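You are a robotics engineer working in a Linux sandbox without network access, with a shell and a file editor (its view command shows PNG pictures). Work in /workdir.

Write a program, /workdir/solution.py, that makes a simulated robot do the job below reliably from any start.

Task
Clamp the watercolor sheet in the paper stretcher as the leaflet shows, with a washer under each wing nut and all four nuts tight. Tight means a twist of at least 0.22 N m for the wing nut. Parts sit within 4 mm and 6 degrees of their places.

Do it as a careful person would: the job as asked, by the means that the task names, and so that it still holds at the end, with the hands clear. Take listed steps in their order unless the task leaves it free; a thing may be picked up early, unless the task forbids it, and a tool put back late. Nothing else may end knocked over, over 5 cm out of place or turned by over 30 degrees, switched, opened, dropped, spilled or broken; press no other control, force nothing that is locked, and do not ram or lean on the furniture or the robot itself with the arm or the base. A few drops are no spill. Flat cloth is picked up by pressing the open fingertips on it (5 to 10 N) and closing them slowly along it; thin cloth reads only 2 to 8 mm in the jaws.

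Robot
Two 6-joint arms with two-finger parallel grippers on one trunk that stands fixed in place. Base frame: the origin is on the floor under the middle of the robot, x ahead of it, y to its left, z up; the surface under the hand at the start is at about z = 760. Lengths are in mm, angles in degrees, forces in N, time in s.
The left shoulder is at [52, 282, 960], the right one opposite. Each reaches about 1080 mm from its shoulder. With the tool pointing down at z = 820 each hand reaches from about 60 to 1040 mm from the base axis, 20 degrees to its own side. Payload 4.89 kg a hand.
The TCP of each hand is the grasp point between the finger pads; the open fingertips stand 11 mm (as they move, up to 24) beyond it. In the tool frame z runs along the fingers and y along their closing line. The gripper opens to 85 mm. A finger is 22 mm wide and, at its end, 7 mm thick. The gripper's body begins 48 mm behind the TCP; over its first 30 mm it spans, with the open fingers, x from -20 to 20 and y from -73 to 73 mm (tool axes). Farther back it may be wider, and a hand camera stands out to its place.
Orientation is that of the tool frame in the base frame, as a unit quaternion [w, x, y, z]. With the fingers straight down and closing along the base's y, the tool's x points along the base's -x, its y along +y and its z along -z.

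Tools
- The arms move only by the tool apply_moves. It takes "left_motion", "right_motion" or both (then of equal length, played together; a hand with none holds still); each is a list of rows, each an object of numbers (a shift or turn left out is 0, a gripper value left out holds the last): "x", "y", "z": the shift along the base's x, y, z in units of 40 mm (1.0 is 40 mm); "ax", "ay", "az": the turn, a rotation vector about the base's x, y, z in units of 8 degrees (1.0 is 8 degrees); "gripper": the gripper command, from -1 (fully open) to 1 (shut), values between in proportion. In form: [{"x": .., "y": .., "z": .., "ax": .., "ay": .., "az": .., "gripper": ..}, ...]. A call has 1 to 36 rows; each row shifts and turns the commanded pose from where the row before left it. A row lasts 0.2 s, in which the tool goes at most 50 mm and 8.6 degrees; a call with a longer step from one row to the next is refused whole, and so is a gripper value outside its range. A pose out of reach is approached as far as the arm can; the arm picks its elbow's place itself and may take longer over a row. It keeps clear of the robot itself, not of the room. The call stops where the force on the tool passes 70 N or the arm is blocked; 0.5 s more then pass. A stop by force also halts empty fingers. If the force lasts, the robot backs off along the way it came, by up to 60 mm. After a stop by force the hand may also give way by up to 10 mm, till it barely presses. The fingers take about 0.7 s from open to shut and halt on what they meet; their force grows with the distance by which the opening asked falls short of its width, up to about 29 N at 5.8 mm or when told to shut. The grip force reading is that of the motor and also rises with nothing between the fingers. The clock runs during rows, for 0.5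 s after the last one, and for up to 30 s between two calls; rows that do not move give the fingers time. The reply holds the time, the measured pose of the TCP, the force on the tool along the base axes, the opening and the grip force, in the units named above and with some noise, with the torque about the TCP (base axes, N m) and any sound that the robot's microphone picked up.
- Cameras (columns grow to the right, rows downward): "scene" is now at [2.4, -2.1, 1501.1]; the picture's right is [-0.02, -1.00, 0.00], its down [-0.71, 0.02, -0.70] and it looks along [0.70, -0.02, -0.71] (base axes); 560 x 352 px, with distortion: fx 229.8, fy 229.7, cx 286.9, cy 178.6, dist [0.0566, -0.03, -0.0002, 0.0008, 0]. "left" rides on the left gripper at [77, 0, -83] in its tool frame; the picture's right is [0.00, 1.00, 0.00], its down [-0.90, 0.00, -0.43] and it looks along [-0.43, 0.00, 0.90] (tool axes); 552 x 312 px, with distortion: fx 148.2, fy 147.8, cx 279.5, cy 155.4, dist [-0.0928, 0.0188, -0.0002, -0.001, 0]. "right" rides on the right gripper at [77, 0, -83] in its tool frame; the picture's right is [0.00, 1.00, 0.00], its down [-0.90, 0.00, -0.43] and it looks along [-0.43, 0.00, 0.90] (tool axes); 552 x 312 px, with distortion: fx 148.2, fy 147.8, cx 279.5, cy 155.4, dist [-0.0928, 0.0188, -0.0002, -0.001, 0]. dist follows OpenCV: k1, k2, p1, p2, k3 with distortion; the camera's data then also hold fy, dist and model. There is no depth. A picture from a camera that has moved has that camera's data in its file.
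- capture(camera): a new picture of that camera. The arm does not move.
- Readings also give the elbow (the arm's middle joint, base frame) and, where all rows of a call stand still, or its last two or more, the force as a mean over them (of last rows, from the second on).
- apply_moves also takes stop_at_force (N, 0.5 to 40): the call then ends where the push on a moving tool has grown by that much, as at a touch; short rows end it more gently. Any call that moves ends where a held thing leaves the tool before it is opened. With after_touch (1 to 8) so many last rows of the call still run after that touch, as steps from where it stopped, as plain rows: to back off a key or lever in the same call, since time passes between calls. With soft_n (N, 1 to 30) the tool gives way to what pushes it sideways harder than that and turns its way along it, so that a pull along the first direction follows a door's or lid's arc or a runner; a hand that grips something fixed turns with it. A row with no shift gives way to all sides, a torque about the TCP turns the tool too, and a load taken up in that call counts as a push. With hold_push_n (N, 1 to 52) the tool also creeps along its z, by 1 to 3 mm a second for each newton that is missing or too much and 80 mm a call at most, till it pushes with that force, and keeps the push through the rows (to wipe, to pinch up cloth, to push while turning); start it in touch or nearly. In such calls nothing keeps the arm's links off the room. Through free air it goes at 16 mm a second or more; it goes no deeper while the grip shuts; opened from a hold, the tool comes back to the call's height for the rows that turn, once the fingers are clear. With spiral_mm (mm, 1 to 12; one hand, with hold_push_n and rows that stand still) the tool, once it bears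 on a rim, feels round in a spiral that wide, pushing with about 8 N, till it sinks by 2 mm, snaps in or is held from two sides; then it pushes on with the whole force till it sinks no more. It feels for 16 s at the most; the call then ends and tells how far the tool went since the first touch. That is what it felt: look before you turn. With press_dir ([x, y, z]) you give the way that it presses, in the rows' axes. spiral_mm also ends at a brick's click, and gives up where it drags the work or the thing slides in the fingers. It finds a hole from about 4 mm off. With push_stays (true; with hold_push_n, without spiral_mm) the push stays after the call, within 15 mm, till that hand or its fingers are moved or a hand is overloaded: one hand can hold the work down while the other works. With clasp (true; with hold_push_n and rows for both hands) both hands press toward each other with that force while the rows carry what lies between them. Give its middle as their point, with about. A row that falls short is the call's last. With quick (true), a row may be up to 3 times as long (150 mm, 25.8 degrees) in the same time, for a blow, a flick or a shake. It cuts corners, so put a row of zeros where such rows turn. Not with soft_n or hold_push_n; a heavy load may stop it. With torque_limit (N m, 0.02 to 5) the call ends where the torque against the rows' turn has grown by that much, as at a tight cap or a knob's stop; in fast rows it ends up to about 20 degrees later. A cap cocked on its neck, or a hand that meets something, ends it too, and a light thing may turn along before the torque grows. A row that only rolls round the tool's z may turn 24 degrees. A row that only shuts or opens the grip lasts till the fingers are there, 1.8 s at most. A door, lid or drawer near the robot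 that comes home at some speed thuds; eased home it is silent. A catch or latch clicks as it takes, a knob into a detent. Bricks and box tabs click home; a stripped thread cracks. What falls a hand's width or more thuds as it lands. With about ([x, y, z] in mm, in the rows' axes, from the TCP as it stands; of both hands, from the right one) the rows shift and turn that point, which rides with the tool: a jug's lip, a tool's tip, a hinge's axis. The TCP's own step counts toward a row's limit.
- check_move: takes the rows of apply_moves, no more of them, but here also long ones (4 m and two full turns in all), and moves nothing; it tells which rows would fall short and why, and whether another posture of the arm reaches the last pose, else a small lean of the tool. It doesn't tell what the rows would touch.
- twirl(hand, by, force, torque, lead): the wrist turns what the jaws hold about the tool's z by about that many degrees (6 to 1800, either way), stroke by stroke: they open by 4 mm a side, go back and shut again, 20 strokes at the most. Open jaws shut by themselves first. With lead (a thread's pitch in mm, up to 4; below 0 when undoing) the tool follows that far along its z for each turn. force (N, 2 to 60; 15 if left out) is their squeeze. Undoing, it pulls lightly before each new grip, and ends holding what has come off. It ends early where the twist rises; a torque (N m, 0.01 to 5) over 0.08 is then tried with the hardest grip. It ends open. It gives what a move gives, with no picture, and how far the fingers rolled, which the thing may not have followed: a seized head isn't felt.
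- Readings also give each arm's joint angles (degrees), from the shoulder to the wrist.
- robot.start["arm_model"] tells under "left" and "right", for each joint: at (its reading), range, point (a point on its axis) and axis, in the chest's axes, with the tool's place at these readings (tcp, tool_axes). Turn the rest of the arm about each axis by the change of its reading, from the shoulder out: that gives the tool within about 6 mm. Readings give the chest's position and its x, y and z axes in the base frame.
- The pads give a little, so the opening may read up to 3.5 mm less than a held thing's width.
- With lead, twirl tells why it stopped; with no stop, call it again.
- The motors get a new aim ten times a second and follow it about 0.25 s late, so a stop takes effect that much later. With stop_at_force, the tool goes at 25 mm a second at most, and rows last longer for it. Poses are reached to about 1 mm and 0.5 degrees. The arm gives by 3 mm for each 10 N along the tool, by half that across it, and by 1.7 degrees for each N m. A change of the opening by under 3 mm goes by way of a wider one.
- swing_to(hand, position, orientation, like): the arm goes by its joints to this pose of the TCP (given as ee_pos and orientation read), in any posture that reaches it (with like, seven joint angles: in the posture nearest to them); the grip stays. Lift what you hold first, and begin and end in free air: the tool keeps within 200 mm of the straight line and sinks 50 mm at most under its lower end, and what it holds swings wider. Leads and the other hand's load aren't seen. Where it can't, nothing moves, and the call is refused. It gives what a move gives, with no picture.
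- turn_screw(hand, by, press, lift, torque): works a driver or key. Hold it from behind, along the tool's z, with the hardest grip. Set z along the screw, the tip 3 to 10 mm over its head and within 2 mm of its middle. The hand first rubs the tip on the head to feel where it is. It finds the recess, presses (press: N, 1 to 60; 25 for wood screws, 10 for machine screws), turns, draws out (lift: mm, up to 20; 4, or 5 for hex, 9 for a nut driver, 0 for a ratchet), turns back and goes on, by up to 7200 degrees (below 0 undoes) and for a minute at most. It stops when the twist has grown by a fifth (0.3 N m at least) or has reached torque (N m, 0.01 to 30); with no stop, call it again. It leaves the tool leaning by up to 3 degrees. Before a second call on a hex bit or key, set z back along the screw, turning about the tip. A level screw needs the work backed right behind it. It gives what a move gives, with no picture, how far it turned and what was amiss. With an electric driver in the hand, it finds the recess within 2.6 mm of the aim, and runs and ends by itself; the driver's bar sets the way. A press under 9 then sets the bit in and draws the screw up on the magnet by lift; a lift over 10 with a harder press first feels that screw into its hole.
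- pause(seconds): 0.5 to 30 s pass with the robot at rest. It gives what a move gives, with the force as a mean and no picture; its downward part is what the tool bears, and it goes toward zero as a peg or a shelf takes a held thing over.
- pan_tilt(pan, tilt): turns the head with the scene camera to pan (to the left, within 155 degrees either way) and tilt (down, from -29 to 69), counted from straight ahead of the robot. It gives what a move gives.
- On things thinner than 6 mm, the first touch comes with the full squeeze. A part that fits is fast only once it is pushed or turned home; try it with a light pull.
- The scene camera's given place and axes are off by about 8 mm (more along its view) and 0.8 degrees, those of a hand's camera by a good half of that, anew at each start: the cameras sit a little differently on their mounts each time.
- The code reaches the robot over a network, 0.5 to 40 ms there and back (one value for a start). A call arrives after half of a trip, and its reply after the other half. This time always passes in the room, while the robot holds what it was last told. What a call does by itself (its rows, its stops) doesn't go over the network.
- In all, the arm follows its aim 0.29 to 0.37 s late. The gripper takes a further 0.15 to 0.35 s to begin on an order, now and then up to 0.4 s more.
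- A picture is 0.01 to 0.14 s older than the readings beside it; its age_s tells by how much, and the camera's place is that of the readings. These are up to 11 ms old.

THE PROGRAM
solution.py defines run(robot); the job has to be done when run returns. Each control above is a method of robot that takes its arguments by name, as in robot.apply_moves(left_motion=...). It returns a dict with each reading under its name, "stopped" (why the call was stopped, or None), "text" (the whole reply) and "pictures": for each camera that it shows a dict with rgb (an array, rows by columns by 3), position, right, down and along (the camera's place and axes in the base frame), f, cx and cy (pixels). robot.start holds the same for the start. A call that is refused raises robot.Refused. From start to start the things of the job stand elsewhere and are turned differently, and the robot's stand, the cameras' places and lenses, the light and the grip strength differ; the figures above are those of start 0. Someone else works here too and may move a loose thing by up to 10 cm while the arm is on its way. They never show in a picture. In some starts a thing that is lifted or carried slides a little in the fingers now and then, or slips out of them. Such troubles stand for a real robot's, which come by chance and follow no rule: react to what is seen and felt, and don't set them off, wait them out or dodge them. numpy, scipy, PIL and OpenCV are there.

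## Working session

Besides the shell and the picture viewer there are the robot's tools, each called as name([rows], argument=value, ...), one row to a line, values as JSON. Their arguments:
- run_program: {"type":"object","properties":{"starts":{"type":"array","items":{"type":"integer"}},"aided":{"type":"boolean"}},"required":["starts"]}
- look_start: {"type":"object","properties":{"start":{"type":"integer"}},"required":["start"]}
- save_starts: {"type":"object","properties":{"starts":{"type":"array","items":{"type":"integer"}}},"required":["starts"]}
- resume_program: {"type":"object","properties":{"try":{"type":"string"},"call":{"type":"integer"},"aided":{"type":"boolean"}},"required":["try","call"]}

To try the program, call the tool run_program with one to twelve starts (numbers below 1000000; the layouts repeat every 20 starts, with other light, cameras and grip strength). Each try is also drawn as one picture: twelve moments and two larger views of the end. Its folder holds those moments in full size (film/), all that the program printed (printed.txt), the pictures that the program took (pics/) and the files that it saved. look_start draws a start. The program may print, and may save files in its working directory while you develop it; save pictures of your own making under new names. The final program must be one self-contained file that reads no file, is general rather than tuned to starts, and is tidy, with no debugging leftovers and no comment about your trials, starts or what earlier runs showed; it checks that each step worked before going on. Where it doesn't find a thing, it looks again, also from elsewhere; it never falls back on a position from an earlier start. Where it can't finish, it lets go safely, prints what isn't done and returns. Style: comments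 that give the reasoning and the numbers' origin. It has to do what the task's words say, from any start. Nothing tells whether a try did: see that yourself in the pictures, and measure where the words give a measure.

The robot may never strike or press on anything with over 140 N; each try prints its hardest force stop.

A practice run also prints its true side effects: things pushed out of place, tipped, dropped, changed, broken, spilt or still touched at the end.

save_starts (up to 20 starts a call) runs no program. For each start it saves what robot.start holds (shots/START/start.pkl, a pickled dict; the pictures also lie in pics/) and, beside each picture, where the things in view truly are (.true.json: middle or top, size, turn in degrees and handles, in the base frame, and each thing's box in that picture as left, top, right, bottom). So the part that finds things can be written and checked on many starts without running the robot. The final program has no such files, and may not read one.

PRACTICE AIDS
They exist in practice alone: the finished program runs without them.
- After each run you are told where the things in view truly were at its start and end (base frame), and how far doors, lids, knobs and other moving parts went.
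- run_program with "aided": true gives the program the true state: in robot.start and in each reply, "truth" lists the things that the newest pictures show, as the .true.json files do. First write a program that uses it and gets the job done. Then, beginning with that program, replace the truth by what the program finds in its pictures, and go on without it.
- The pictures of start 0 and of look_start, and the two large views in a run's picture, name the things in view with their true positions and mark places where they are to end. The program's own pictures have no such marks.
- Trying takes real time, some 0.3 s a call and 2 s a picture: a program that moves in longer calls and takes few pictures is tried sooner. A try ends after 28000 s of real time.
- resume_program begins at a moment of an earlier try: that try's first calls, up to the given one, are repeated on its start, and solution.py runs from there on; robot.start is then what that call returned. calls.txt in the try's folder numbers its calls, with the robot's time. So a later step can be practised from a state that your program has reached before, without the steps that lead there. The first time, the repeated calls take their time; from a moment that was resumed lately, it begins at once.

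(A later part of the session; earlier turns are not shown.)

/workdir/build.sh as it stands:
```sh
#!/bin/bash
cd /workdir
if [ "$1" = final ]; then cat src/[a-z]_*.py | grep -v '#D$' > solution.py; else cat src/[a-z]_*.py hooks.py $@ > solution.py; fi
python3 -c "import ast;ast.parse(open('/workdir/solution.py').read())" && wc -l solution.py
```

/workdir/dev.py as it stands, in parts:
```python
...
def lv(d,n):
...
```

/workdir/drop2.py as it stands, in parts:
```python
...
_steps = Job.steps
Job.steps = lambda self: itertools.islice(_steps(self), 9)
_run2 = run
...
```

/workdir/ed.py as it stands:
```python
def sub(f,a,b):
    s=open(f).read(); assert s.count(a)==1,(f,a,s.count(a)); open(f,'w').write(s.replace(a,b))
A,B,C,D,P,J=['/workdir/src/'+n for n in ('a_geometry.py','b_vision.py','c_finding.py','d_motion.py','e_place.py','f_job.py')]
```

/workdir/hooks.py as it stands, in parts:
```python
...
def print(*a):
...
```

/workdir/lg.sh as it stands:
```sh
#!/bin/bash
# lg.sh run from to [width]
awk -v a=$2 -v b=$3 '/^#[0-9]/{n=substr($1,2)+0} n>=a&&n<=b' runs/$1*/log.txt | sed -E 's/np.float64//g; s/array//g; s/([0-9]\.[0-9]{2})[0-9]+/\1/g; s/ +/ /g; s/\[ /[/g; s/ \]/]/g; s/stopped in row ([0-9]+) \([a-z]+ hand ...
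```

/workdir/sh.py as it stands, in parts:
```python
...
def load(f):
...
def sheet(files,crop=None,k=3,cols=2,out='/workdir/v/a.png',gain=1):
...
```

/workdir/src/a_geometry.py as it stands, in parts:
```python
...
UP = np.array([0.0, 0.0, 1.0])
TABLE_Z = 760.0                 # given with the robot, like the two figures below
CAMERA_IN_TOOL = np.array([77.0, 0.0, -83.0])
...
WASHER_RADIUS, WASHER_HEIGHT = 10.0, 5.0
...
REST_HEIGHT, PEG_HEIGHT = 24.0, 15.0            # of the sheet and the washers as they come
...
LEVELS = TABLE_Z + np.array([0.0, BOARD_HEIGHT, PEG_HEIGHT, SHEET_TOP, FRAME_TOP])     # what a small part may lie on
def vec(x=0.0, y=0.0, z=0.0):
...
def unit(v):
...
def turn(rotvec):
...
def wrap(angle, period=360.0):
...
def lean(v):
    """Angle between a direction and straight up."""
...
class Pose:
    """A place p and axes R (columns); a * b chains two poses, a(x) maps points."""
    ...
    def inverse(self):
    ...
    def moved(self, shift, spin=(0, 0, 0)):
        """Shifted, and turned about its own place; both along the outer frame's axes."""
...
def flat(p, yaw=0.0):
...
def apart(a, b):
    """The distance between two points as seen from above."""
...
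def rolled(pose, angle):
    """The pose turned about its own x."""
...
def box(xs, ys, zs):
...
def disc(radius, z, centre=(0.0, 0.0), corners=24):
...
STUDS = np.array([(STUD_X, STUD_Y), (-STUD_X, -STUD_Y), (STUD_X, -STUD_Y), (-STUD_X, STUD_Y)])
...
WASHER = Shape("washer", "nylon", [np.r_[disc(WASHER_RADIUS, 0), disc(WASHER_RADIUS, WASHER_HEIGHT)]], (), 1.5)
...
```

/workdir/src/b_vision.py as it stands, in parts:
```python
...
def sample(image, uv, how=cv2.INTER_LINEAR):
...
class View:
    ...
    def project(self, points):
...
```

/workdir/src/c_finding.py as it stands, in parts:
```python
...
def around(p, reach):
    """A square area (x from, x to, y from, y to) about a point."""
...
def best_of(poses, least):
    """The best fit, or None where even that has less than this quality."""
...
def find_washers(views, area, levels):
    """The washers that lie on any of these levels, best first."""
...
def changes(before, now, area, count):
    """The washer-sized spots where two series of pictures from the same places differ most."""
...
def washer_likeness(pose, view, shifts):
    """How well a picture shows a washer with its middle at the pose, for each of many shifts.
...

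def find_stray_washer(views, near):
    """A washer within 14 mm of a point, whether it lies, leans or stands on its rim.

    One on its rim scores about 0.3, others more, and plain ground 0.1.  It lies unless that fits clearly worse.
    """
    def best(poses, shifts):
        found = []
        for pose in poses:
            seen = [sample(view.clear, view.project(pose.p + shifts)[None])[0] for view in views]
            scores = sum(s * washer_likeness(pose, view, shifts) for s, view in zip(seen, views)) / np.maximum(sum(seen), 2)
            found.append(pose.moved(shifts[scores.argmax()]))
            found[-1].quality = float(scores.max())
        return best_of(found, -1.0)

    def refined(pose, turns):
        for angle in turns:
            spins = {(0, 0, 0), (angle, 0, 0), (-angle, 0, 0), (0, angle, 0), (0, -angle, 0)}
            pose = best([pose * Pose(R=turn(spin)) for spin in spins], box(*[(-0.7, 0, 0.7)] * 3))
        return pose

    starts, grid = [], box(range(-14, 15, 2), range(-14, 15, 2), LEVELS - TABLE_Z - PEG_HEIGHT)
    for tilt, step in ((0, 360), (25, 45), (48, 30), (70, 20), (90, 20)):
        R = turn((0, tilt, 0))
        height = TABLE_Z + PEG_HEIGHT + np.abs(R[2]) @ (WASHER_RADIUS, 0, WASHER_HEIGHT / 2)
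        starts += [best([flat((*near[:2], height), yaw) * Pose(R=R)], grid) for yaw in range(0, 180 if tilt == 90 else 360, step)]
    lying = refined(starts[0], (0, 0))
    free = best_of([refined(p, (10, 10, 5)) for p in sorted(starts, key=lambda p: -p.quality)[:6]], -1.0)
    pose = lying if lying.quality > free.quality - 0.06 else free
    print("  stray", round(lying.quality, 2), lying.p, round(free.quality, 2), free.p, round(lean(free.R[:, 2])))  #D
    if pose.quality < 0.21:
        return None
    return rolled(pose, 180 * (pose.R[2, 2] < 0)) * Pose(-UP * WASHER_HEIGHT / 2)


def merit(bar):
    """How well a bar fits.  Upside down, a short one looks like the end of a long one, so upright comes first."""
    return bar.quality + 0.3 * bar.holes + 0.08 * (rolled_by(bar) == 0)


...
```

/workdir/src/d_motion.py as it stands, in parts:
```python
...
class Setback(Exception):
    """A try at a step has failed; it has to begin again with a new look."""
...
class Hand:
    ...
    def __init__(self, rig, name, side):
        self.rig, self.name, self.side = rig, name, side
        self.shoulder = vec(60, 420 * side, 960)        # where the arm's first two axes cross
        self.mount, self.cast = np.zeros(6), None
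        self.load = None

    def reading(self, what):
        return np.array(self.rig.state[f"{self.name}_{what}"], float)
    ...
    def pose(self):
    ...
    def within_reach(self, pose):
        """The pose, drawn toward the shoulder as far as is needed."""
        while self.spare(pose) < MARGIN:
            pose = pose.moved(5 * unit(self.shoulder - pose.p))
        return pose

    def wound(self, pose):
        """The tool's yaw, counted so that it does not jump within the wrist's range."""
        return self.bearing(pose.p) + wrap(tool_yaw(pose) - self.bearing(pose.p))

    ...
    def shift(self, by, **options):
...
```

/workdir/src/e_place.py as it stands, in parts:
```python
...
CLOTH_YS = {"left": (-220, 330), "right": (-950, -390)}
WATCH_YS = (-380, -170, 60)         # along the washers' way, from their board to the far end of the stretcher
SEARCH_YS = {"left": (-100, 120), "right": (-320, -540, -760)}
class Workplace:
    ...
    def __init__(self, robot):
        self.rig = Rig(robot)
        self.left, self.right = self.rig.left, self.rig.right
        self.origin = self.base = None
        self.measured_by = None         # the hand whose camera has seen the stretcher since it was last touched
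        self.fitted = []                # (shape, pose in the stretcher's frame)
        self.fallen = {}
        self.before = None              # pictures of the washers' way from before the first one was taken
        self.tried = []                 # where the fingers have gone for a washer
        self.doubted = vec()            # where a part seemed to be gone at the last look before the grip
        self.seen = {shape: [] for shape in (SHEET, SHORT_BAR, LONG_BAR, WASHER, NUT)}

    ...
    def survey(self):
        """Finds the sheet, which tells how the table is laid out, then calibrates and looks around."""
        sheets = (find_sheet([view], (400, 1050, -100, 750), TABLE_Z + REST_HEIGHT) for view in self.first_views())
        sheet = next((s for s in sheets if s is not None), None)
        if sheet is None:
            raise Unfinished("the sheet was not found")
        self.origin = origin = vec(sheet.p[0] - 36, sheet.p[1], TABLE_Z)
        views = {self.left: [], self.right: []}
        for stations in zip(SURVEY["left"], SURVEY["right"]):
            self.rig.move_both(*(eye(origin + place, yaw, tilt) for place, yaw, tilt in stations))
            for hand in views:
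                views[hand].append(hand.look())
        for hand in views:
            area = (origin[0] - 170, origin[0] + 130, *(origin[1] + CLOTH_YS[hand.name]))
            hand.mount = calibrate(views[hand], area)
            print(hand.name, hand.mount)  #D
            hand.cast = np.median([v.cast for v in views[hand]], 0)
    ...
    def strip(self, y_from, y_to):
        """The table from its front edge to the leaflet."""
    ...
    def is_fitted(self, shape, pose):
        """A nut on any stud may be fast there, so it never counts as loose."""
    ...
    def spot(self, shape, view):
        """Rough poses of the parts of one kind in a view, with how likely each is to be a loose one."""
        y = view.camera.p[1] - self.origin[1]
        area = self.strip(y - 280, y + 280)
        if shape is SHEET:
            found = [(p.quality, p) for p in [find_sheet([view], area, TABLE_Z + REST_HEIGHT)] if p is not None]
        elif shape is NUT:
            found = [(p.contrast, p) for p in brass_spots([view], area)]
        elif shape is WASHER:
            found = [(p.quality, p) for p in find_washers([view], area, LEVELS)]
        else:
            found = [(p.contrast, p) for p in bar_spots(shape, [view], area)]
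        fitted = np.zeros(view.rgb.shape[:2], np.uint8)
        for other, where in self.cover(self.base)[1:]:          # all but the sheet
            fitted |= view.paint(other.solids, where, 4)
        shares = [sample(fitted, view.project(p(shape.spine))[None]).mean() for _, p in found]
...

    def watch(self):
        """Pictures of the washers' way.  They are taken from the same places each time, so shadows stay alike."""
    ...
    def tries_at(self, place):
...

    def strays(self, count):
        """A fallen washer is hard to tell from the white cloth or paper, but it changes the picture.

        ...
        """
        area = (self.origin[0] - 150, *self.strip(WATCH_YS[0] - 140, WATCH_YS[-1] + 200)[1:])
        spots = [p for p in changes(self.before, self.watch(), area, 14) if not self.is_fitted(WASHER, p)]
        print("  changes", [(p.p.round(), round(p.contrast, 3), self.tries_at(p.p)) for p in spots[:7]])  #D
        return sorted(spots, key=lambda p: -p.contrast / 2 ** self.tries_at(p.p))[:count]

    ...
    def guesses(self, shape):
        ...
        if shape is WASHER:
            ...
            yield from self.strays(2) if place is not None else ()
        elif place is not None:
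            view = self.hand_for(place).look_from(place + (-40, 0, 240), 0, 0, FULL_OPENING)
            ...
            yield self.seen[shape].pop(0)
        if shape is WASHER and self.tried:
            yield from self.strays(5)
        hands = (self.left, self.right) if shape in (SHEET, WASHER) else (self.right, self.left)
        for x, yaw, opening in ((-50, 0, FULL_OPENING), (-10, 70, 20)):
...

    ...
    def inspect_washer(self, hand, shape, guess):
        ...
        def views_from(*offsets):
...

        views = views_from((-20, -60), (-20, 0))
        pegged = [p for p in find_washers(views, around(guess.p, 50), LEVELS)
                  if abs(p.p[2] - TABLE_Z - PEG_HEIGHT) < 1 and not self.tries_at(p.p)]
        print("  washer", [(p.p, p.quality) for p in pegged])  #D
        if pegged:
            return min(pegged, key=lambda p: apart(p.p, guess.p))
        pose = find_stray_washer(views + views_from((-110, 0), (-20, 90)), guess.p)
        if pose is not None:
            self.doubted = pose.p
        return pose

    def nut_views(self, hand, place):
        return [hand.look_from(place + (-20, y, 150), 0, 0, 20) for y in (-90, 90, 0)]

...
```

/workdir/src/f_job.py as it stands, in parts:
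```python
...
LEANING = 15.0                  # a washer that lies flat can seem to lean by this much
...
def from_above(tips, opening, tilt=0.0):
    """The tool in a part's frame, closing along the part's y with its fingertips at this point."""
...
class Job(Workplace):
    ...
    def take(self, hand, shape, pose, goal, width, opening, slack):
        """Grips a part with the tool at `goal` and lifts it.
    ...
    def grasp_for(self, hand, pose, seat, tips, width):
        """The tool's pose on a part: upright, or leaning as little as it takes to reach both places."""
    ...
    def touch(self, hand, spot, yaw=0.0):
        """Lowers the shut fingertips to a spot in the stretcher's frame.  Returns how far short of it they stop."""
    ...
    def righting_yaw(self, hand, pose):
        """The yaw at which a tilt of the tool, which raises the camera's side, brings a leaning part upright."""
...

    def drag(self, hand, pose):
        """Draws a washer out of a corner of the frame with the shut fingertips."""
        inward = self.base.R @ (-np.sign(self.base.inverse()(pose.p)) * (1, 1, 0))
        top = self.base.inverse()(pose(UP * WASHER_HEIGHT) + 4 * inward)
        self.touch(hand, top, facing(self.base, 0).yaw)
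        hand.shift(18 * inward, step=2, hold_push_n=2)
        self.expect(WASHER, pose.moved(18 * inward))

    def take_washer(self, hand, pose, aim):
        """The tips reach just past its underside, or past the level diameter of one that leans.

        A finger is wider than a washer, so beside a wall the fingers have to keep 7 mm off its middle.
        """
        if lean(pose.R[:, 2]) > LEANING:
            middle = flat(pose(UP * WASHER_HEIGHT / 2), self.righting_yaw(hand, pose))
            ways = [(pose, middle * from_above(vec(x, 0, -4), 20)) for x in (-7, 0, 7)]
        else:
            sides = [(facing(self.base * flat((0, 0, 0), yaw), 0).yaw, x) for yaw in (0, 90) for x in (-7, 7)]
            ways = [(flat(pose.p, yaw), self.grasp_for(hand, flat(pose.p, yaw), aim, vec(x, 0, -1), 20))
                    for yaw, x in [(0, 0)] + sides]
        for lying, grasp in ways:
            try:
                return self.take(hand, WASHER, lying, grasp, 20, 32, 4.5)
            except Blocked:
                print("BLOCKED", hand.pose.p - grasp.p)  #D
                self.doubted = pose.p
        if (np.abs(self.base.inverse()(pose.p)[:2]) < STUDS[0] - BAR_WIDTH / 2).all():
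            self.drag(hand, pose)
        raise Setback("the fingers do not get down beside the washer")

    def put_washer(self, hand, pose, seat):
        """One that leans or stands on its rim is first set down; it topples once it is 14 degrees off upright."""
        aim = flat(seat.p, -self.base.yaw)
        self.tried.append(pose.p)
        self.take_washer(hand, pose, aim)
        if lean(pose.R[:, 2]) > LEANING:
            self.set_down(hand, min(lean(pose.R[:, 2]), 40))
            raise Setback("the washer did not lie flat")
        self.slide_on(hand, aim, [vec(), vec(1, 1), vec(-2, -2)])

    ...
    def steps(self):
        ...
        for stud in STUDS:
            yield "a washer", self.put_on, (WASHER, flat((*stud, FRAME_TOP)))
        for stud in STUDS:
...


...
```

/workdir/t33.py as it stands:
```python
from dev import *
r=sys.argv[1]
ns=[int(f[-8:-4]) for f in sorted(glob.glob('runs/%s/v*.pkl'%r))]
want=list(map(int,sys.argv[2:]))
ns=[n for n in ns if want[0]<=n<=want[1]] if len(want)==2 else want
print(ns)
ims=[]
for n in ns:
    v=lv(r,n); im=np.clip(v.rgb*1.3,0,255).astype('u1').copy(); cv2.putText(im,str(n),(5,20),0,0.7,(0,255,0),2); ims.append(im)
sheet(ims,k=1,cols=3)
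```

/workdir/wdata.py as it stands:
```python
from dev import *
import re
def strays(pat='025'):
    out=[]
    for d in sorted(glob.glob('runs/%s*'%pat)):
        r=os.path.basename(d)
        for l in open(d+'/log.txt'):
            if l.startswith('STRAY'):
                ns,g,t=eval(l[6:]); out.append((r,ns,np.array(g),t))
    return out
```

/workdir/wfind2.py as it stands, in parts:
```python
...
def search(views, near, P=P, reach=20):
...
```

```bash
cd /workdir && python3 - <<'EOF'
import json,glob
for f in sorted(glob.glob('shots/*/pics/*scene*.true.json'))[:20]:
    T=json.load(open(f)); T=T if isinstance(T,list) else T.get('things',T)
    sh=[t for t in T if t['name']=='watercolor sheet']
    if not sh: continue
    o=(sh[0]['centre'][0]-36,sh[0]['centre'][1])
    if f==sorted(glob.glob('shots/*/pics/*scene*.true.json'))[0]:
        for t in T: 
            c=t.get('centre',t.get('top')); print(t['name'],round(c[0]-o[0]),round(c[1]-o[1]),c[2],t.get('size'),t.get('yaw',t.get('turn')))
    print(f[:10],[(t['name'][:8],round(t.get('centre',t.get('top'))[0]-o[0]),round(t.get('centre',t.get('top'))[1]-o[1])) for t in T if 'leaf' in t['name'] or 'stretcher'==t['name'][-9:] or 'card' in t['name']])
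EOF
python3 t33.py 026_start255 437 448; ls runs/026_start246/film | head -20
```

```text
paper stretcher -25 -309 784.0 [236.0, 170.0, 47.0] -100.0
watercolor sheet 36 0 785.0 [210.0, 148.0, 1.0] -92.0
short lap bar -96 -539 783.0 [148.0, 26.0, 14.0] -90.0
long lap bar 24 -579 783.0 [210.0, 26.0, 14.0] -90.0
short lap bar -39 -539 783.0 [148.0, 26.0, 14.0] -90.0
long lap bar 81 -579 783.0 [210.0, 26.0, 14.0] -90.0
nylon washer -82 93 777.0 [20.0, 20.0, 5.0] -92.0
nylon washer -84 33 777.0 [20.0, 20.0, 5.0] -92.0
nylon washer -86 -27 777.0 [20.0, 20.0, 5.0] -92.0
nylon washer -88 -87 777.0 [20.0, 20.0, 5.0] -92.0
wing nut 48 -790 770.0 [34.0, 14.0, 20.0] -62.0
wing nut -147 -734 770.0 [34.0, 14.0, 20.0] 68.0
wing nut -55 -805 770.0 [34.0, 14.0, 20.0] 56.0
wing nut 45 -729 778.0 [34.0, 14.0, 20.0] -70.0
stretcher bar board -6 -594 768.0 [280.0, 235.0, 16.0] -90.0
paper rest board 0 1 772.0 [280.0, 235.0, 24.0] -92.0
shots/0/pi [('paper st', -25, -309)]
shots/1/pi [('paper st', 25, -304)]
shots/10/p [('paper st', -26, -333)]
shots/11/p [('paper st', 6, -276)]
shots/12/p [('paper st', 27, -300)]
shots/13/p [('paper st', 14, -287)]
shots/14/p [('paper st', 22, -321)]
shots/15/p [('paper st', -18, -259)]
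shots/16/p [('paper st', 10, -288)]
shots/17/p [('paper st', 20, -299)]
shots/18/p [('paper st', -3, -309)]
shots/19/p [('paper st', 23, -314)]
shots/2/pi [('paper st', 20, -286)]
shots/3/pi [('paper st', 2, -283)]
shots/4/pi [('paper st', 8, -283)]
shots/5/pi [('paper st', 20, -307)]
shots/6/pi [('paper st', -41, -291)]
shots/7/pi [('paper st', 18, -294)]
shots/8/pi [('paper st', -3, -283)]
shots/9/pi [('paper st', 3, -276)]
[439, 442, 445, 448]
00_0s.png
01_70s.png
02_108s.png
03_176s.png
04_248s.png
05_347s.png
06_480s.png
07_662s.png
08_866s.png
09_1067s.png
10_1247s.png
11_1433s.png
```

View /workdir/runs/026_start246/film.png

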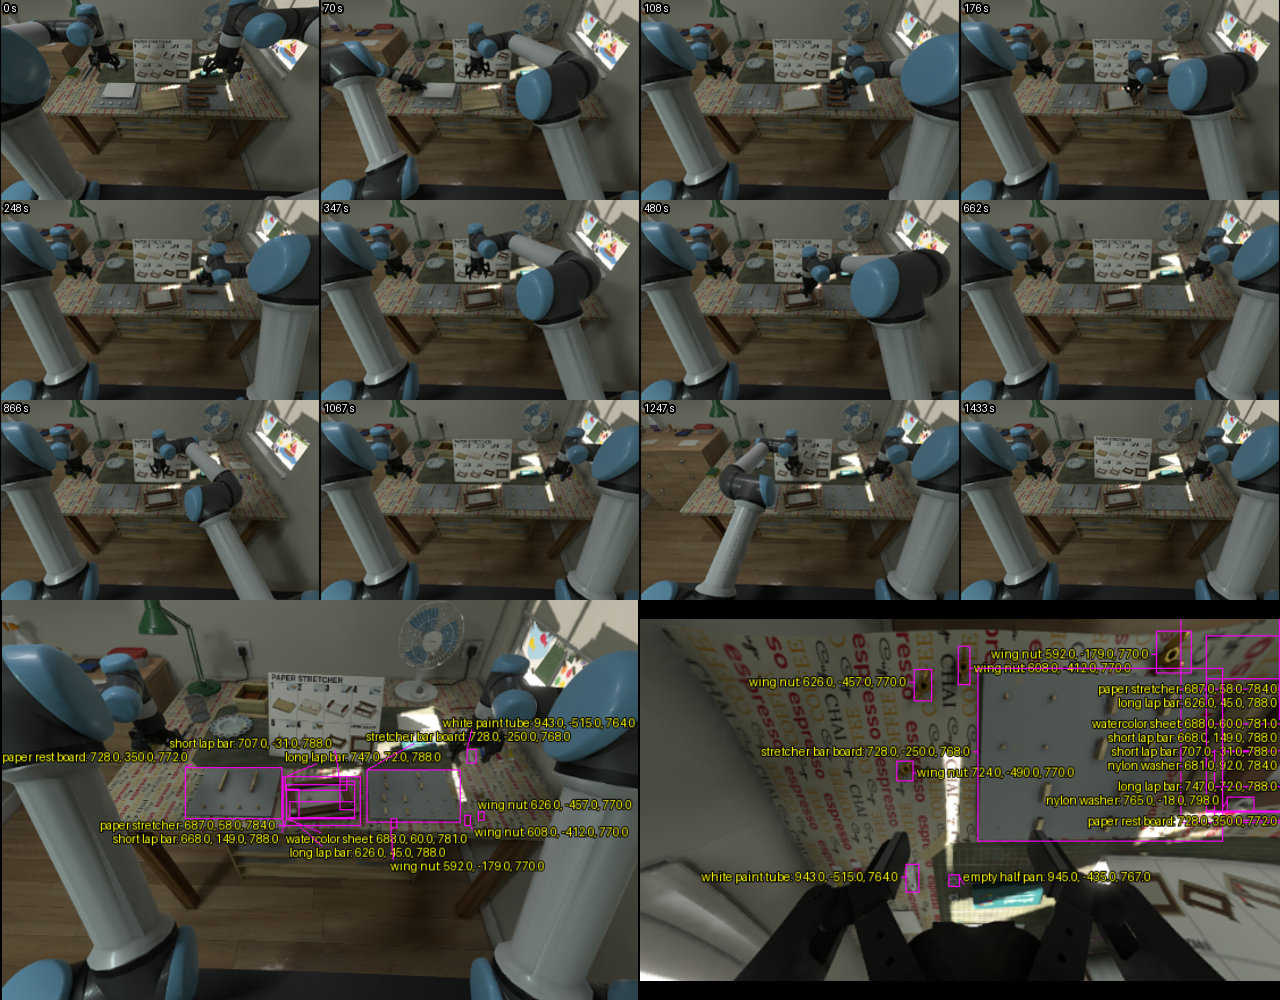

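```bash
cd /workdir && cat > t50.py <<'EOF'
from dev import *
def crops(r,ns,p,h=36):
    out=[]
    for n in ns:
        v=lv(r,n); uv=v.project(np.array(p,float)).astype(int); im=cv2.copyMakeBorder(v.rgb,h,h,h,h,0)[uv[1]:uv[1]+2*h,uv[0]:uv[0]+2*h]
        out.append(np.clip(im*1.6,0,255).astype('u1'))
    return out
def looks(r,upto,k=4):
    return [int(l.split()[0][1:]) for l in open(glob.glob('runs/%s*'%r)[0]+'/log.txt') if ' look ' in l and l[0]=='#' and int(l.split()[0][1:])<=upto][-k:]
if __name__=='__main__':
    ims=[]
    for r,n,p in (('026_start255',448,(605,148,769)),('026_start246',314,(666,-7,791)),('026_start252',416,(858,-30,764)),('026_start240',458,(760,130,790))):
        ims+=crops(r,looks(r,n),p)
    sheet(ims,k=3.5,cols=4)
EOF
python3 t50.py; ./lg.sh 026_start255 449 472 150
```

```text
#449 t673 r n1 [665. 238.8 867.5] yaw 0.1 lean 0.3 F [-0.9 0. -0.5] T [0. -0.03 0.06] w 31.9 
#450 t676 r n12 [555.6 5.9 937.2] yaw -95.1 lean 0.0 F [0. 0.1 0.4] T [0.01 0.01 0.02] w 31.9 
#451 look right
 base fits [(([558.12, 45.49]), -4.9, (0.65)), (([558.12, 45.48]), -4.9, (0.65))]
#452 t679 r n11 [598.1 150.4 848.3] yaw -19.7 lean 0.1 F [1.1 0. 0.1] T [-0.02 0. -0.01] w 31.9 
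#453 t681 r n1 [597.1 150.5 820.4] yaw -20.3 lean 0.1 F [-0.4 0.9 -0.8] T [-0.03 -0.02 0.] w 31.9 {saf6} 
#454 look right
take washer [0.13 0.73 0.03] 0.25
#455 t682 r n3 [597.3 150.8 804.4] yaw -20.3 lean 0.1 F [0.4 -0.1 -0.4] T [-0.02 0.01 0.05] w 31.9 {saf6} 
#456 t684 r n4 [597.5 151.8 797.4] yaw -20.3 lean 0.0 F [-0.3 -0.4 0.2] T [-0.04 0.01 0.01] w 31.9 {saf5} STOP4 touch
#457 t684 r n1 [597.4 151.8 798.3] yaw -20.3 lean 0.1 F [-1.7 0.6 0.4] T [0. 0. 0.03] w 31.9 
BLOCKED [0.12 1.02 8.24]
#458 t686 r n2 [597.2 151. 868.4] yaw -20.3 lean 0.1 F [0.6 0. 0.1] T [0.01 -0.02 0.03] w 31.9 
#459 t687 r n2 [604. 149. 847.9] yaw -19.8 lean 0.5 F [-0.5 0.2 -0.4] T [0.02 -0.01 0.01] w 31.9 
#460 t688 r n1 [604. 148.9 819.3] yaw -19.8 lean 0.1 F [0.4 -0.3 0.3] T [0.03 -0.01 0.02] w 31.9 {saf6} 
#461 look right
take washer [-0.25 2.68 -0.15] 0.24
#462 t690 r n3 [603.7 147.9 803.7] yaw -19.8 lean 0.1 F [0.3 -0.7 0.2] T [-0.03 -0.02 -0.04] w 31.9 {saf6} 
#463 t691 r n4 [603.9 148.9 802.9] yaw -19.8 lean 0.0 F [-0.4 -0.7 0.3] T [-0.01 0.02 -0.04] w 31.9 {saf5} STOP3 touch
#464 t692 r n1 [603.6 148. 803.9] yaw -19.8 lean 0.1 F [-0.8 1. 0.] T [0.02 -0.01 0.03] w 31.9 
BLOCKED [-0.25 -0.39 13.84]
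#465 t693 r n2 [603.9 148.1 868.3] yaw -19.8 lean 0.1 F [0.8 -0.8 0.2] T [-0.03 0. 0.] w 31.9 
#466 t694 r n2 [610. 146. 847.9] yaw -20.3 lean 0.1 F [-0.5 0. 0.] T [0. -0.01 0.] w 31.9 
#467 t696 r n1 [610.6 145.2 819.9] yaw -19.8 lean 0.0 F [-0.1 -0.3 0.7] T [-0.06 0.02 0.01] w 31.9 {saf6} 
#468 look right
take washer [0.58 0.93 -0.12] 0.49
#469 t697 r n3 [610.9 147.2 805.] yaw -19.8 lean 0.0 F [-0.2 0.2 0.] T [0.02 -0.05 0.01] w 31.9 {saf6} 
#470 t698 r n3 [610.7 146. 804.3] yaw -19.8 lean 0.0 F [-0.2 -0.2 -0.2] T [0. 0. -0.04] w 31.9 {saf6} 
#471 t699 r n4 [610.6 146.3 803.1] yaw -19.8 lean 0.1 F [-0.3 0.4 0.5] T [-0.02 0.06 0.] w 31.9 {saf5} STOP3 touch
#472 t700 r n1 [610.6 146.5 804.3] yaw -19.8 lean 0.0 F [-0.1 -0.6 -0.2] T [0. 0.02 0.] w 31.9 
BLOCKED [0.17 0.51 14.24]
SETBACK the fingers do not get down beside the washer
```

View /workdir/v/a.png

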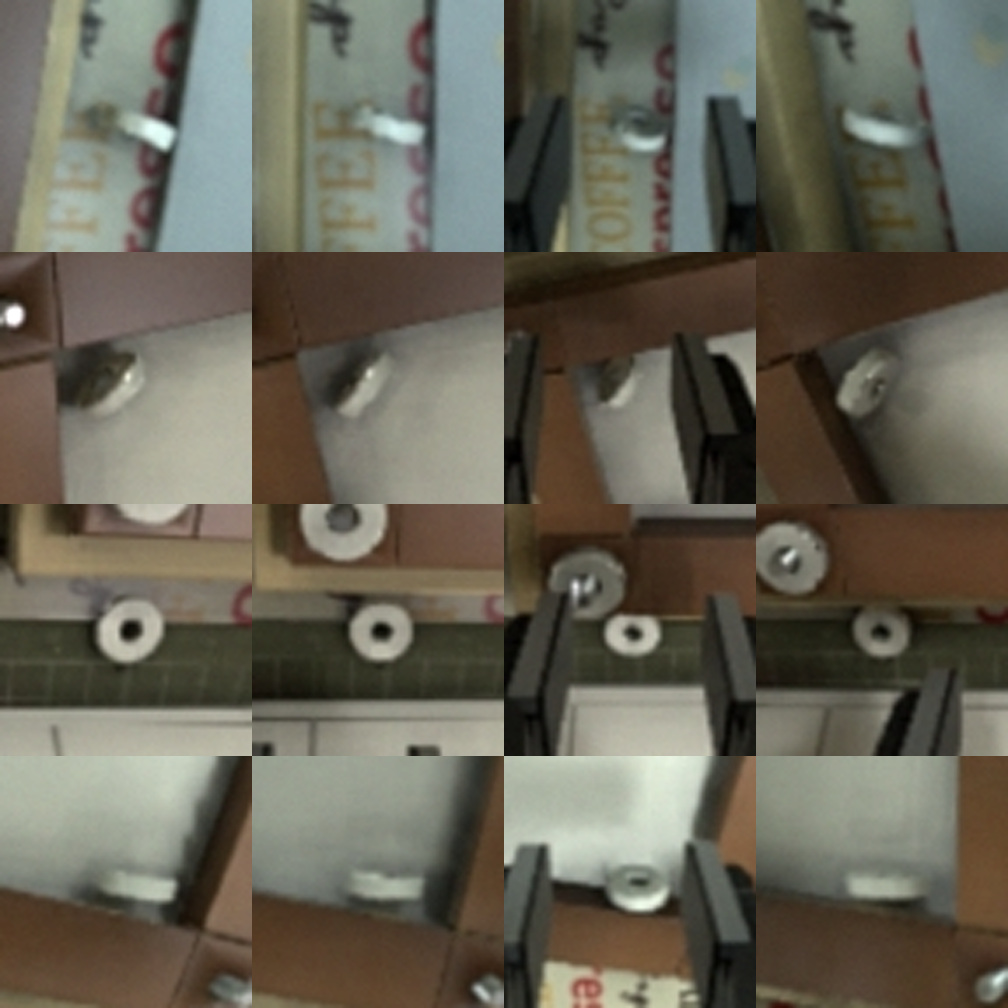

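```bash
cd /workdir && cat > t51.py <<'EOF'
from wdata import *
import builtins
cases=[]
for d in sorted(glob.glob('runs/026*')):
    r=os.path.basename(d); looks=[]; last=None
    for l in open(d+'/log.txt'):
        m=re.match(r'#(\d+) look',l)
        if m: looks.append(int(m[1]))
        if l.startswith('  stray'): last=looks[-4:]
        if l.startswith('locate washer') and last:
            g=np.array(re.search(r'\[(.*?)\]',l)[1].split(),float); cases.append((r,last,g,None)); last=None
TRUE={'243':[(733,187),(631,223)],'246':[(666,-7),(849,-128)],'255':[(604,148)],'240':[(760,130)],'250':[(674,22)],'252':[(851,-29)]}
cases+=[(r,ns,np.array(t['centre'])+(4,-4,0),t) for r,ns,g,t in strays() if 10<t['tilt']<170]
out=[]
def sc(pose,V,shifts):
    seen=[sample(v.clear,v.project(pose.p+shifts)[None])[0] for v in V]
    return sum(s*washer_likeness(pose,v,shifts) for s,v in zip(seen,V))/np.maximum(sum(seen),2)
import io,contextlib
part=int(sys.argv[1])
for r,ns,g,t in cases[part::2]:
    V=[lv(r,n) for n in ns]
    with contextlib.redirect_stdout(io.StringIO()): p=find_stray_washer(V,g)
    if p is None: continue
    m=p*Pose(UP*2.5); s=sc(m,V,np.zeros((1,3)))[0]
    true=t is not None or (s>0.42 and lean(m.R[:,2])<20) or any(apart(m.p,np.array(q))<5 for q in TRUE[r[-3:]])
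    ring=sc(m,V,np.r_[disc(12,0,corners=48)]); ring2=sc(m,V,np.r_[disc(18,0,corners=64)])
    out.append((r,ns,g,true,m.p,m.R))
    if not(true and lean(m.R[:,2])<20 and s>0.5): print('T' if true else 'f',r[-3:],ns[-1],m.p.round(),'lean %.0f s %.2f'%(lean(m.R[:,2]),s),'r12 %.2f r18 %.2f'%(ring.max(),ring2.max()),'d %.0f'%apart(m.p,g))
pickle.dump(out,open('t51_%d.pkl'%part,'wb'))
EOF
(OMP_NUM_THREADS=1 python3 t51.py 0 > t51a.out & OMP_NUM_THREADS=1 python3 t51.py 1 > t51b.out; wait); cat t51a.out t51b.out | sort
```

```text
Traceback (most recent call last):
  File "/workdir/t51.py", line 25, in <module>
    true=t is not None or (s>0.42 and lean(m.R[:,2])<20) or any(apart(m.p,np.array(q))<5 for q in TRUE[r[-3:]])
                                                            ~~~^^^^^^^^^^^^^^^^^^^^^^^^^^^^^^^^^^^^^^^^^^^^^^^^
  File "/workdir/t51.py", line 25, in <genexpr>
    true=t is not None or (s>0.42 and lean(m.R[:,2])<20) or any(apart(m.p,np.array(q))<5 for q in TRUE[r[-3:]])
                                                                ~~~~~^^^^^^^^^^^^^^^^^
  File "<string>", line 99, in apart
ValueError: operands could not be broadcast together with shapes (3,) (2,) 
Traceback (most recent call last):
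  File "/workdir/t51.py", line 25, in <module>
    true=t is not None or (s>0.42 and lean(m.R[:,2])<20) or any(apart(m.p,np.array(q))<5 for q in TRUE[r[-3:]])
                                                            ~~~^^^^^^^^^^^^^^^^^^^^^^^^^^^^^^^^^^^^^^^^^^^^^^^^
  File "/workdir/t51.py", line 25, in <genexpr>
    true=t is not None or (s>0.42 and lean(m.R[:,2])<20) or any(apart(m.p,np.array(q))<5 for q in TRUE[r[-3:]])
                                                                ~~~~~^^^^^^^^^^^^^^^^^
  File "<string>", line 99, in apart
ValueError: operands could not be broadcast together with shapes (3,) (2,) 
```

```bash
cd /workdir && sed -i 's/np.array(q))<5/vec(*q))<5/' t51.py && (OMP_NUM_THREADS=1 python3 t51.py 0 > t51a.out & OMP_NUM_THREADS=1 python3 t51.py 1 > t51b.out; wait); cat t51a.out t51b.out | sort
```

```text
T 221 290 [696. 229. 777.] lean 85 s 0.30 r12 0.09 r18 0.07 d 6
T 225 243 [592. 291. 772.] lean 75 s 0.32 r12 0.08 r18 0.06 d 4
T 235 248 [619. 166. 779.] lean 90 s 0.35 r12 0.15 r18 0.13 d 7
T 235 285 [458. 272. 770.] lean 39 s 0.53 r12 0.05 r18 0.04 d 6
T 235 324 [502.  -8. 777.] lean 75 s 0.28 r12 0.16 r18 0.16 d 12
T 239 385 [552. 336. 774.] lean 25 s 0.62 r12 0.06 r18 0.04 d 5
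T 240 458 [760. 131. 790.] lean 85 s 0.43 r12 0.24 r18 0.20 d 7
T 240 570 [726. 114. 783.] lean 0 s 0.47 r12 0.05 r18 0.04 d 0
T 243 252 [734. 187. 770.] lean 40 s 0.41 r12 0.07 r18 0.06 d 3
T 243 287 [688.   4. 783.] lean 0 s 0.49 r12 0.06 r18 0.05 d 1
T 243 433 [631. 224. 778.] lean 90 s 0.39 r12 0.18 r18 0.10 d 8
T 246 314 [667.  -7. 792.] lean 65 s 0.31 r12 0.23 r18 0.13 d 11
T 246 620 [ 849. -129.  770.] lean 60 s 0.36 r12 0.17 r18 0.14 d 17
T 250 237 [674.  22. 789.] lean 85 s 0.40 r12 0.19 r18 0.18 d 7
T 252 263 [852. -29. 772.] lean 10 s 0.43 r12 0.03 r18 0.04 d 15
T 255 245 [605. 150. 770.] lean 90 s 0.32 r12 0.11 r18 0.07 d 2
T 255 448 [604. 148. 770.] lean 90 s 0.31 r12 0.13 r18 0.10 d 3
T 255 528 [655.  96. 797.] lean 0 s 0.42 r12 0.04 r18 0.04 d 19
T 255 623 [645. -24. 798.] lean 0 s 0.49 r12 0.03 r18 0.05 d 20
T 255 800 [645. -24. 797.] lean 0 s 0.48 r12 0.03 r18 0.06 d 20
f 243 517 [761. -42. 786.] lean 80 s 0.32 r12 0.18 r18 0.18 d 12
f 243 529 [782.  99. 804.] lean 61 s 0.32 r12 0.25 r18 0.20 d 16
f 243 552 [795. 107. 770.] lean 56 s 0.34 r12 0.30 r18 0.28 d 17
f 243 575 [802. 108. 769.] lean 75 s 0.38 r12 0.31 r18 0.30 d 9
f 243 621 [876.  87. 805.] lean 70 s 0.36 r12 0.45 r18 0.39 d 21
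f 243 646 [887.  76. 776.] lean 70 s 0.34 r12 0.43 r18 0.42 d 18
f 243 680 [896.  85. 778.] lean 70 s 0.38 r12 0.41 r18 0.41 d 15
f 243 750 [798. -96. 786.] lean 75 s 0.34 r12 0.41 r18 0.42 d 16
f 243 773 [795. -81. 805.] lean 80 s 0.33 r12 0.30 r18 0.31 d 15
f 243 795 [798. -65. 786.] lean 75 s 0.33 r12 0.40 r18 0.40 d 16
f 243 818 [801. -53. 770.] lean 76 s 0.35 r12 0.38 r18 0.38 d 14
f 246 549 [844. -94. 768.] lean 90 s 0.28 r12 0.18 r18 0.16 d 15
f 246 734 [821. 113. 772.] lean 70 s 0.23 r12 0.17 r18 0.17 d 6
f 246 761 [821. 111. 770.] lean 70 s 0.24 r12 0.16 r18 0.17 d 4
f 246 806 [838.  92. 804.] lean 70 s 0.24 r12 0.22 r18 0.22 d 16
f 246 830 [852. 107. 771.] lean 70 s 0.36 r12 0.34 r18 0.28 d 22
f 246 866 [852. 108. 770.] lean 80 s 0.35 r12 0.28 r18 0.23 d 3
f 246 922 [892. 227. 783.] lean 65 s 0.22 r12 0.20 r18 0.20 d 17
f 246 958 [906. 224. 770.] lean 76 s 0.35 r12 0.37 r18 0.36 d 22
f 252 508 [882. -69. 770.] lean 76 s 0.37 r12 0.34 r18 0.34 d 13
f 252 540 [894. -64. 780.] lean 71 s 0.37 r12 0.38 r18 0.35 d 15
f 252 575 [899. -55. 783.] lean 53 s 0.39 r12 0.39 r18 0.38 d 11
f 252 607 [895. 178. 770.] lean 80 s 0.24 r12 0.25 r18 0.25 d 8
f 252 660 [903. 126. 806.] lean 61 s 0.29 r12 0.30 r18 0.26 d 19
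f 252 687 [917. 136. 792.] lean 75 s 0.31 r12 0.29 r18 0.27 d 19
f 252 723 [910. 142. 779.] lean 50 s 0.29 r12 0.28 r18 0.28 d 7
f 252 756 [904. 124. 805.] lean 61 s 0.29 r12 0.30 r18 0.30 d 17
f 255 540 [679.  51. 785.] lean 48 s 0.23 r12 0.17 r18 0.12 d 12
f 255 564 [692.  66. 803.] lean 75 s 0.28 r12 0.25 r18 0.27 d 21
f 255 585 [703.  59. 768.] lean 80 s 0.42 r12 0.39 r18 0.36 d 15
f 255 635 [ 702. -112.  805.] lean 90 s 0.35 r12 0.36 r18 0.35 d 17
f 255 656 [ 702. -102.  769.] lean 85 s 0.36 r12 0.35 r18 0.36 d 10
f 255 713 [700.  25. 803.] lean 85 s 0.40 r12 0.39 r18 0.33 d 16
f 255 733 [703.  39. 771.] lean 80 s 0.33 r12 0.48 r18 0.50 d 14
f 255 757 [700.  54. 789.] lean 80 s 0.44 r12 0.42 r18 0.39 d 15
f 255 813 [702. 173. 772.] lean 75 s 0.30 r12 0.34 r18 0.30 d 14
```

```bash
cd /workdir && cat > e6.py <<'EOF'
from ed import *
s=open(C).read(); a=s.index("def find_stray_washer("); b=s.index("def merit(")
open(C,'w').write(s[:a]+'''def find_stray_washer(views, near):
    """A washer within 16 mm of a point, whether it lies, leans or stands on its rim."""
    def scores(pose, shifts):
        seen = [sample(view.clear, view.project(pose.p + shifts)[None])[0] for view in views]
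        return sum(s * washer_likeness(pose, view, shifts) for s, view in zip(seen, views)) / np.maximum(sum(seen), 2)

    def best(poses, shifts):
        table = np.array([scores(pose, shifts) for pose in poses])
        k, n = np.unravel_index(table.argmax(), table.shape)
        pose = poses[k].moved(shifts[n])
        pose.quality = float(table[k, n])
        return pose

    def refined(pose, angles):
        for angle in angles:
            spins = {(0, 0, 0), (angle, 0, 0), (-angle, 0, 0), (0, angle, 0), (0, -angle, 0)}
            pose = best([pose * Pose(R=turn(spin)) for spin in spins], box(*[(-0.7, 0, 0.7)] * 3))
        # A straight edge passes for a washer on its rim, but does so just as well a little farther along.
        pose.quality -= scores(pose, disc(18, 0, corners=64)).max()
        return pose

    starts, grid = [], box(range(-16, 17, 2), range(-16, 17, 2), LEVELS - TABLE_Z - PEG_HEIGHT)
    for tilt, step in ((0, 360), (25, 45), (48, 30), (70, 20), (90, 20)):
        R = turn((0, tilt, 0))
        middle = vec(*near[:2], TABLE_Z + PEG_HEIGHT + np.abs(R[2]) @ (WASHER_RADIUS, 0, WASHER_HEIGHT / 2))
        starts += [best([flat(middle, yaw) * Pose(R=R)], grid) for yaw in range(0, 180 if tilt == 90 else 360, step)]
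    lying = refined(starts[0], (0, 0))
    free = best_of([refined(p, (10, 10, 5)) for p in sorted(starts, key=lambda p: -p.quality)[:8]], -1.0)
    pose = lying if lying.quality > free.quality - 0.06 else free      # it lies flat unless that fits clearly worse
    print("  stray", round(lying.quality, 2), lying.p, round(free.quality, 2), free.p, round(lean(free.R[:, 2])))  #D
    if pose.quality < 0.15:
        return None
    return rolled(pose, 180 * (pose.R[2, 2] < 0)) * Pose(-UP * WASHER_HEIGHT / 2)


'''+s[b:])
sub(P,'''        self.before = None              # pictures of the washers' way from before the first one was taken
        self.tried = []                 # where the fingers have gone for a washer
''','''        self.watched = []               # pictures of the washers' way from before each one was taken
        self.tried = []                 # where the fingers have gone for the present washer
''')
sub(P,'''    def strays(self, count):''','''    def strays(self, before, count):''')
sub(P,'''        area = (self.origin[0] - 150, *self.strip(WATCH_YS[0] - 140, WATCH_YS[-1] + 200)[1:])
        spots = [p for p in changes(self.before, self.watch(), area, 14) if not self.is_fitted(WASHER, p)]
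''','''        area = self.origin[[0, 0, 1, 1]] + (-150, 140, WATCH_YS[0] - 140, WATCH_YS[-1] + 200)
        spots = [p for p in changes(before, self.watch(), area, count + 4) if not self.is_fitted(WASHER, p)]
''')
s=open(P).read(); a=s.index("        if shape is WASHER:\n            self.before"); b=s.index("        elif place is not None:")
open(P,'w').write(s[:a]+'''        if shape is WASHER:
            yield from self.strays(self.watched[-1], 3) if self.tried else ()
'''+s[b:])
sub(P,'''        if shape is WASHER and self.tried:
            yield from self.strays(5)
''','''        if shape is WASHER:
            yield from self.strays(self.watched[0], 10)
''')
s=open(P).read(); a=s.index("        views = views_from((-20, -60)"); b=s.index("    def nut_views(")
open(P,'w').write(s[:a]+'''        views = views_from((-20, -60), (-20, 0))
        pegged = min((p for p in find_washers(views, around(guess.p, 50), LEVELS)
                      if abs(p.p[2] - TABLE_Z - PEG_HEIGHT) < 1 and not self.tries_at(p.p)),
                     key=lambda p: apart(p.p, guess.p), default=None)
        if pegged is not None and apart(pegged.p, guess.p) < 16:
            return pegged
        stray = find_stray_washer(views + views_from((-110, 0), (-20, 90)), guess.p)
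        if stray is None or self.tries_at(stray.p) > 2:
            return pegged
        self.doubted = stray.p
        return stray

'''+s[b:])
sub(P,'''        views = {self.left: [], self.right: []}
''','''        self.left.wall = self.right.wall = origin[0] + LEAFLET_X
        views = {self.left: [], self.right: []}
''')
sub(P,'''WATCH_YS =''','''LEAFLET_X = 185.0                   # it stands upright behind the stretcher
WATCH_YS =''')
sub(D,'''        self.load = None
''','''        self.load = None
        self.wall = np.inf                              # the x that the hand has to stay short of
''')
sub(D,'''        """The pose, drawn toward the shoulder as far as is needed."""
''','''        """The pose, drawn back from the wall and toward the shoulder as far as is needed."""
        pose = pose.moved(vec(min(0.0, self.wall - 40 - pose.p[0])))
''')
sub(D,'''    def wound(self, pose):''','''    def clears_wall(self, pose):
        """Whether the gripper's body and its camera do."""
        return pose(np.r_[box((-20, 20), (-73, 73), (-48,)), [CAMERA_IN_TOOL]])[:, 0].max() < self.wall

    def wound(self, pose):''')
s=open(J).read(); a=s.index("    def drag("); b=s.index("    def put_washer(")
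open(J,'w').write(s[:a]+'''    def drag(self, hand, pose):
        """Draws a washer away from what is in the way with the shut fingertips, which also topples one on its rim."""
        pose = self.base.inverse() * pose
        middle, axis = pose(UP * WASHER_HEIGHT / 2) * (1, 1, 0), pose.R[:, 2] * (1, 1, 0)
        if (np.abs(middle[:2]) < STUDS[0]).all():       # out of the frame's corner
            way = -np.sign(middle)
        else:                                           # down its slope, or else away from the stretcher
            way = unit((-axis if lean(pose.R[:, 2]) > 65 and axis @ middle < 0 else axis) + 0.2 * unit(middle))
        top = middle + UP * pose(WASHER.corners)[:, 2].max()
        if self.touch(hand, top + 4 * way, wrap(self.base.yaw, 90)) < 5:
            hand.shift(self.base.R @ way * 18, step=2, hold_push_n=2)

    def take_washer(self, hand, pose, aim):
        """The tips reach just past its underside, or past the level diameter of one that leans.

        A finger is wider than a washer, so beside a wall the fingers have to keep 7 mm off its middle.
        """
        if lean(pose.R[:, 2]) > LEANING:
            middle = flat(pose(UP * WASHER_HEIGHT / 2), self.righting_yaw(hand, pose))
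            ways = [(pose, middle * from_above(vec(x, 0, -4), 20)) for x in (-7, 0)]
        else:
            square = wrap(self.base.yaw, 90), wrap(self.base.yaw, 90) - 90 * hand.side
            ways = [(flat(pose.p, yaw), self.grasp_for(hand, flat(pose.p, yaw), aim, vec(x, 0, -1), 20))
                    for x, yaw in [(0, 0), (0, square[1]), *itertools.product((-7, 7), square)]]
        for lying, grasp in ways:
            try:
                if hand.clears_wall(grasp):
                    return self.take(hand, WASHER, lying, grasp, 20, 32, 6.0)
            except Blocked:
                print("BLOCKED", hand.pose.p - grasp.p)  #D
                self.doubted = pose.p
        self.drag(hand, pose)
        raise Setback("the fingers do not get down beside the washer")

    def note_washers(self, attempt):
        self.watched.append(self.watch())
        self.tried = []

'''+s[b:])
sub(J,'''            yield "a washer", self.put_on''','''            yield "a washer", self.note_washers, ()
            yield "a washer", self.put_on''')
EOF
python3 e6.py && sed -i 's/islice(_steps(self), 9)/islice(_steps(self), 13)/' drop2.py && cat > t52.py <<'EOF'
from wdata import *
import io,contextlib
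part=int(sys.argv[1]); cases=pickle.load(open('t51_%d.pkl'%part,'rb'))
for r,ns,g,true,p0,R0 in cases:
    if true and lean(R0[:,2])<5 and ns[-1]%3: continue
    V=[lv(r,n) for n in ns]; f=io.StringIO()
    with contextlib.redirect_stdout(f): p=find_stray_washer(V,g)
    if true or p is not None: print('T' if true else 'f',r[-3:],ns[-1],p0.round(),round(lean(R0[:,2])),'None' if p is None else '',re.sub(r'\.\d+([ \]])',r'\1',f.getvalue().strip()) if 0 else f.getvalue().strip())
EOF
(OMP_NUM_THREADS=1 python3 t52.py 0 > t51a.out & OMP_NUM_THREADS=1 python3 t52.py 1 > t51b.out; wait); cat t51a.out t51b.out | sort
```

```text
T 221 290 [696. 229. 777.] 85  stray -0.0 [704.  209.7 777.5] 0.22 [696.  229.  776.6] 95
T 225 243 [592. 291. 772.] 75  stray 0.03 [591.7 301.6 784.7] 0.25 [591.6  291.   772.35] 75
T 235 248 [619. 166. 779.] 90  stray 0.04 [619.3 143.6 776.8] 0.22 [618.7 166.3 779.4] 90
T 235 285 [458. 272. 770.] 39  stray 0.31 [456.  272.3 771.2] 0.49 [458.  271.7 769.8] 39
T 235 324 [502.  -8. 777.] 75  stray 0.04 [503.7  11.7 796.6] 0.16 [503.7   5.7 792.2] 90
T 239 385 [552. 336. 774.] 25  stray 0.45 [552.  336.3 776.1] 0.58 [552.   337.   773.79] 14
T 240 384 [795. 223. 762.] 0  stray 0.55 [795.16 223.25 761.8 ] 0.56 [795.16 223.25 762.5 ] 5
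T 240 447 [632.   4. 798.] 0  stray 0.64 [631.76   3.75 798.  ] 0.64 [631.76   3.75 798.  ] 5
T 240 458 [760. 131. 790.] 85  stray 0.05 [754.46 132.15 795.9 ] 0.26 [759.86 128.75 790.8 ] 90
T 240 570 [726. 114. 783.] 0  stray 0.43 [725.73 114.23 783.3 ] 0.45 [725.03 114.13 782.89] 7
T 243 252 [734. 187. 770.] 40  stray 0.24 [733.07 185.75 769.8 ] 0.35 [733.67 186.95 769.8 ] 40
T 243 433 [631. 224. 778.] 90  stray 0.02 [620.67 205.05 763.9 ] 0.29 [631.37 223.65 778.  ] 90
T 246 237 [680. 200. 762.] 0  stray 0.6 [679.72 199.89 762.5 ] 0.6 [679.72 200.59 762.5 ] 5
T 246 314 [667.  -7. 792.] 65  stray 0.04 [668.52  -6.51 796.6 ] 0.21 [666.62 -11.81 790.8 ] 85
T 246 357 [674.  -2. 783.] 0  stray 0.47 [673.55  -2.16 782.6 ] 0.49 [674.15  -2.06 782.19] 5
T 246 480 [767. -19. 796.] 0  stray 0.59 [766.92 -18.61 795.9 ] 0.64 [767.62 -18.61 795.2 ] 11
T 246 620 [ 849. -129.  770.] 60  stray -0.0 [848.12 -97.91 761.8 ] 0.22 [ 849.32 -128.71  770.25] 60
T 246 657 [681. 102. 783.] 0  stray 0.52 [680.84 102.21 783.3 ] 0.53 [680.84 102.21 782.89] 5
T 246 900 [767. -20. 799.] 0  stray 0.54 [767.42 -19.51 798.7 ] 0.55 [767.42 -19.51 798.  ] 5
T 250 237 [674.  22. 789.] 85  stray 0.04 [668.24  22.78 796.6 ] 0.22 [674.34  22.08 788.7 ] 85
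T 250 279 [661.  30. 785.] 0  stray 0.5 [660.75  29.66 784.7 ] 0.51 [660.75  29.66 783.59] 5
T 250 534 [661. 162. 763.] 0  stray 0.5 [660.54 161.58 763.2 ] 0.5 [660.54 161.58 763.2 ] 5
T 252 263 [852. -29. 772.] 10  stray 0.6 [854.63 -29.82 769.1 ] 0.7 [855.33 -29.82 767.19] 5
T 252 471 [618. 387. 771.] 0  stray 0.72 [618.03 386.88 771.2 ] 0.72 [618.03 386.88 771.2 ] 0
T 255 245 [605. 150. 770.] 90  stray 0.01 [588.   145.24 762.5 ] 0.25 [604.8  149.94 770.  ] 90
T 255 414 [514. 368. 771.] 0  stray 0.68 [514.1  368.34 771.2 ] 0.69 [514.1  368.34 771.9 ] 5
T 255 448 [604. 148. 770.] 90  stray -0.01 [591.85 145.09 761.1 ] 0.22 [605.05 149.19 769.55] 81
T 255 528 [655.  96. 797.] 0  stray 0.58 [655.4   97.04 798.  ] 0.59 [654.7   97.04 798.  ] 10
f 243 517 [761. -42. 786.] 80  stray 0.46 [751.97 -41.65 798.  ] 0.16 [756.77 -43.65 791.5 ] 90
f 243 529 [782.  99. 804.] 61  stray 0.06 [768.37  95.15 797.3 ] 0.16 [788.37 115.75 769.55] 70
f 252 508 [882. -69. 770.] 76  stray 0.02 [895.03 -61.72 778.9 ] 0.18 [909.13 -52.32 806.9 ] 80
f 255 564 [692.  66. 803.] 75  stray 0.05 [693.55  36.14 762.5 ] 0.16 [694.95  62.74 768.4 ] 40
```

```bash
cd /workdir && ./build.sh drop2.py
```

```text
1992 solution.py
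```

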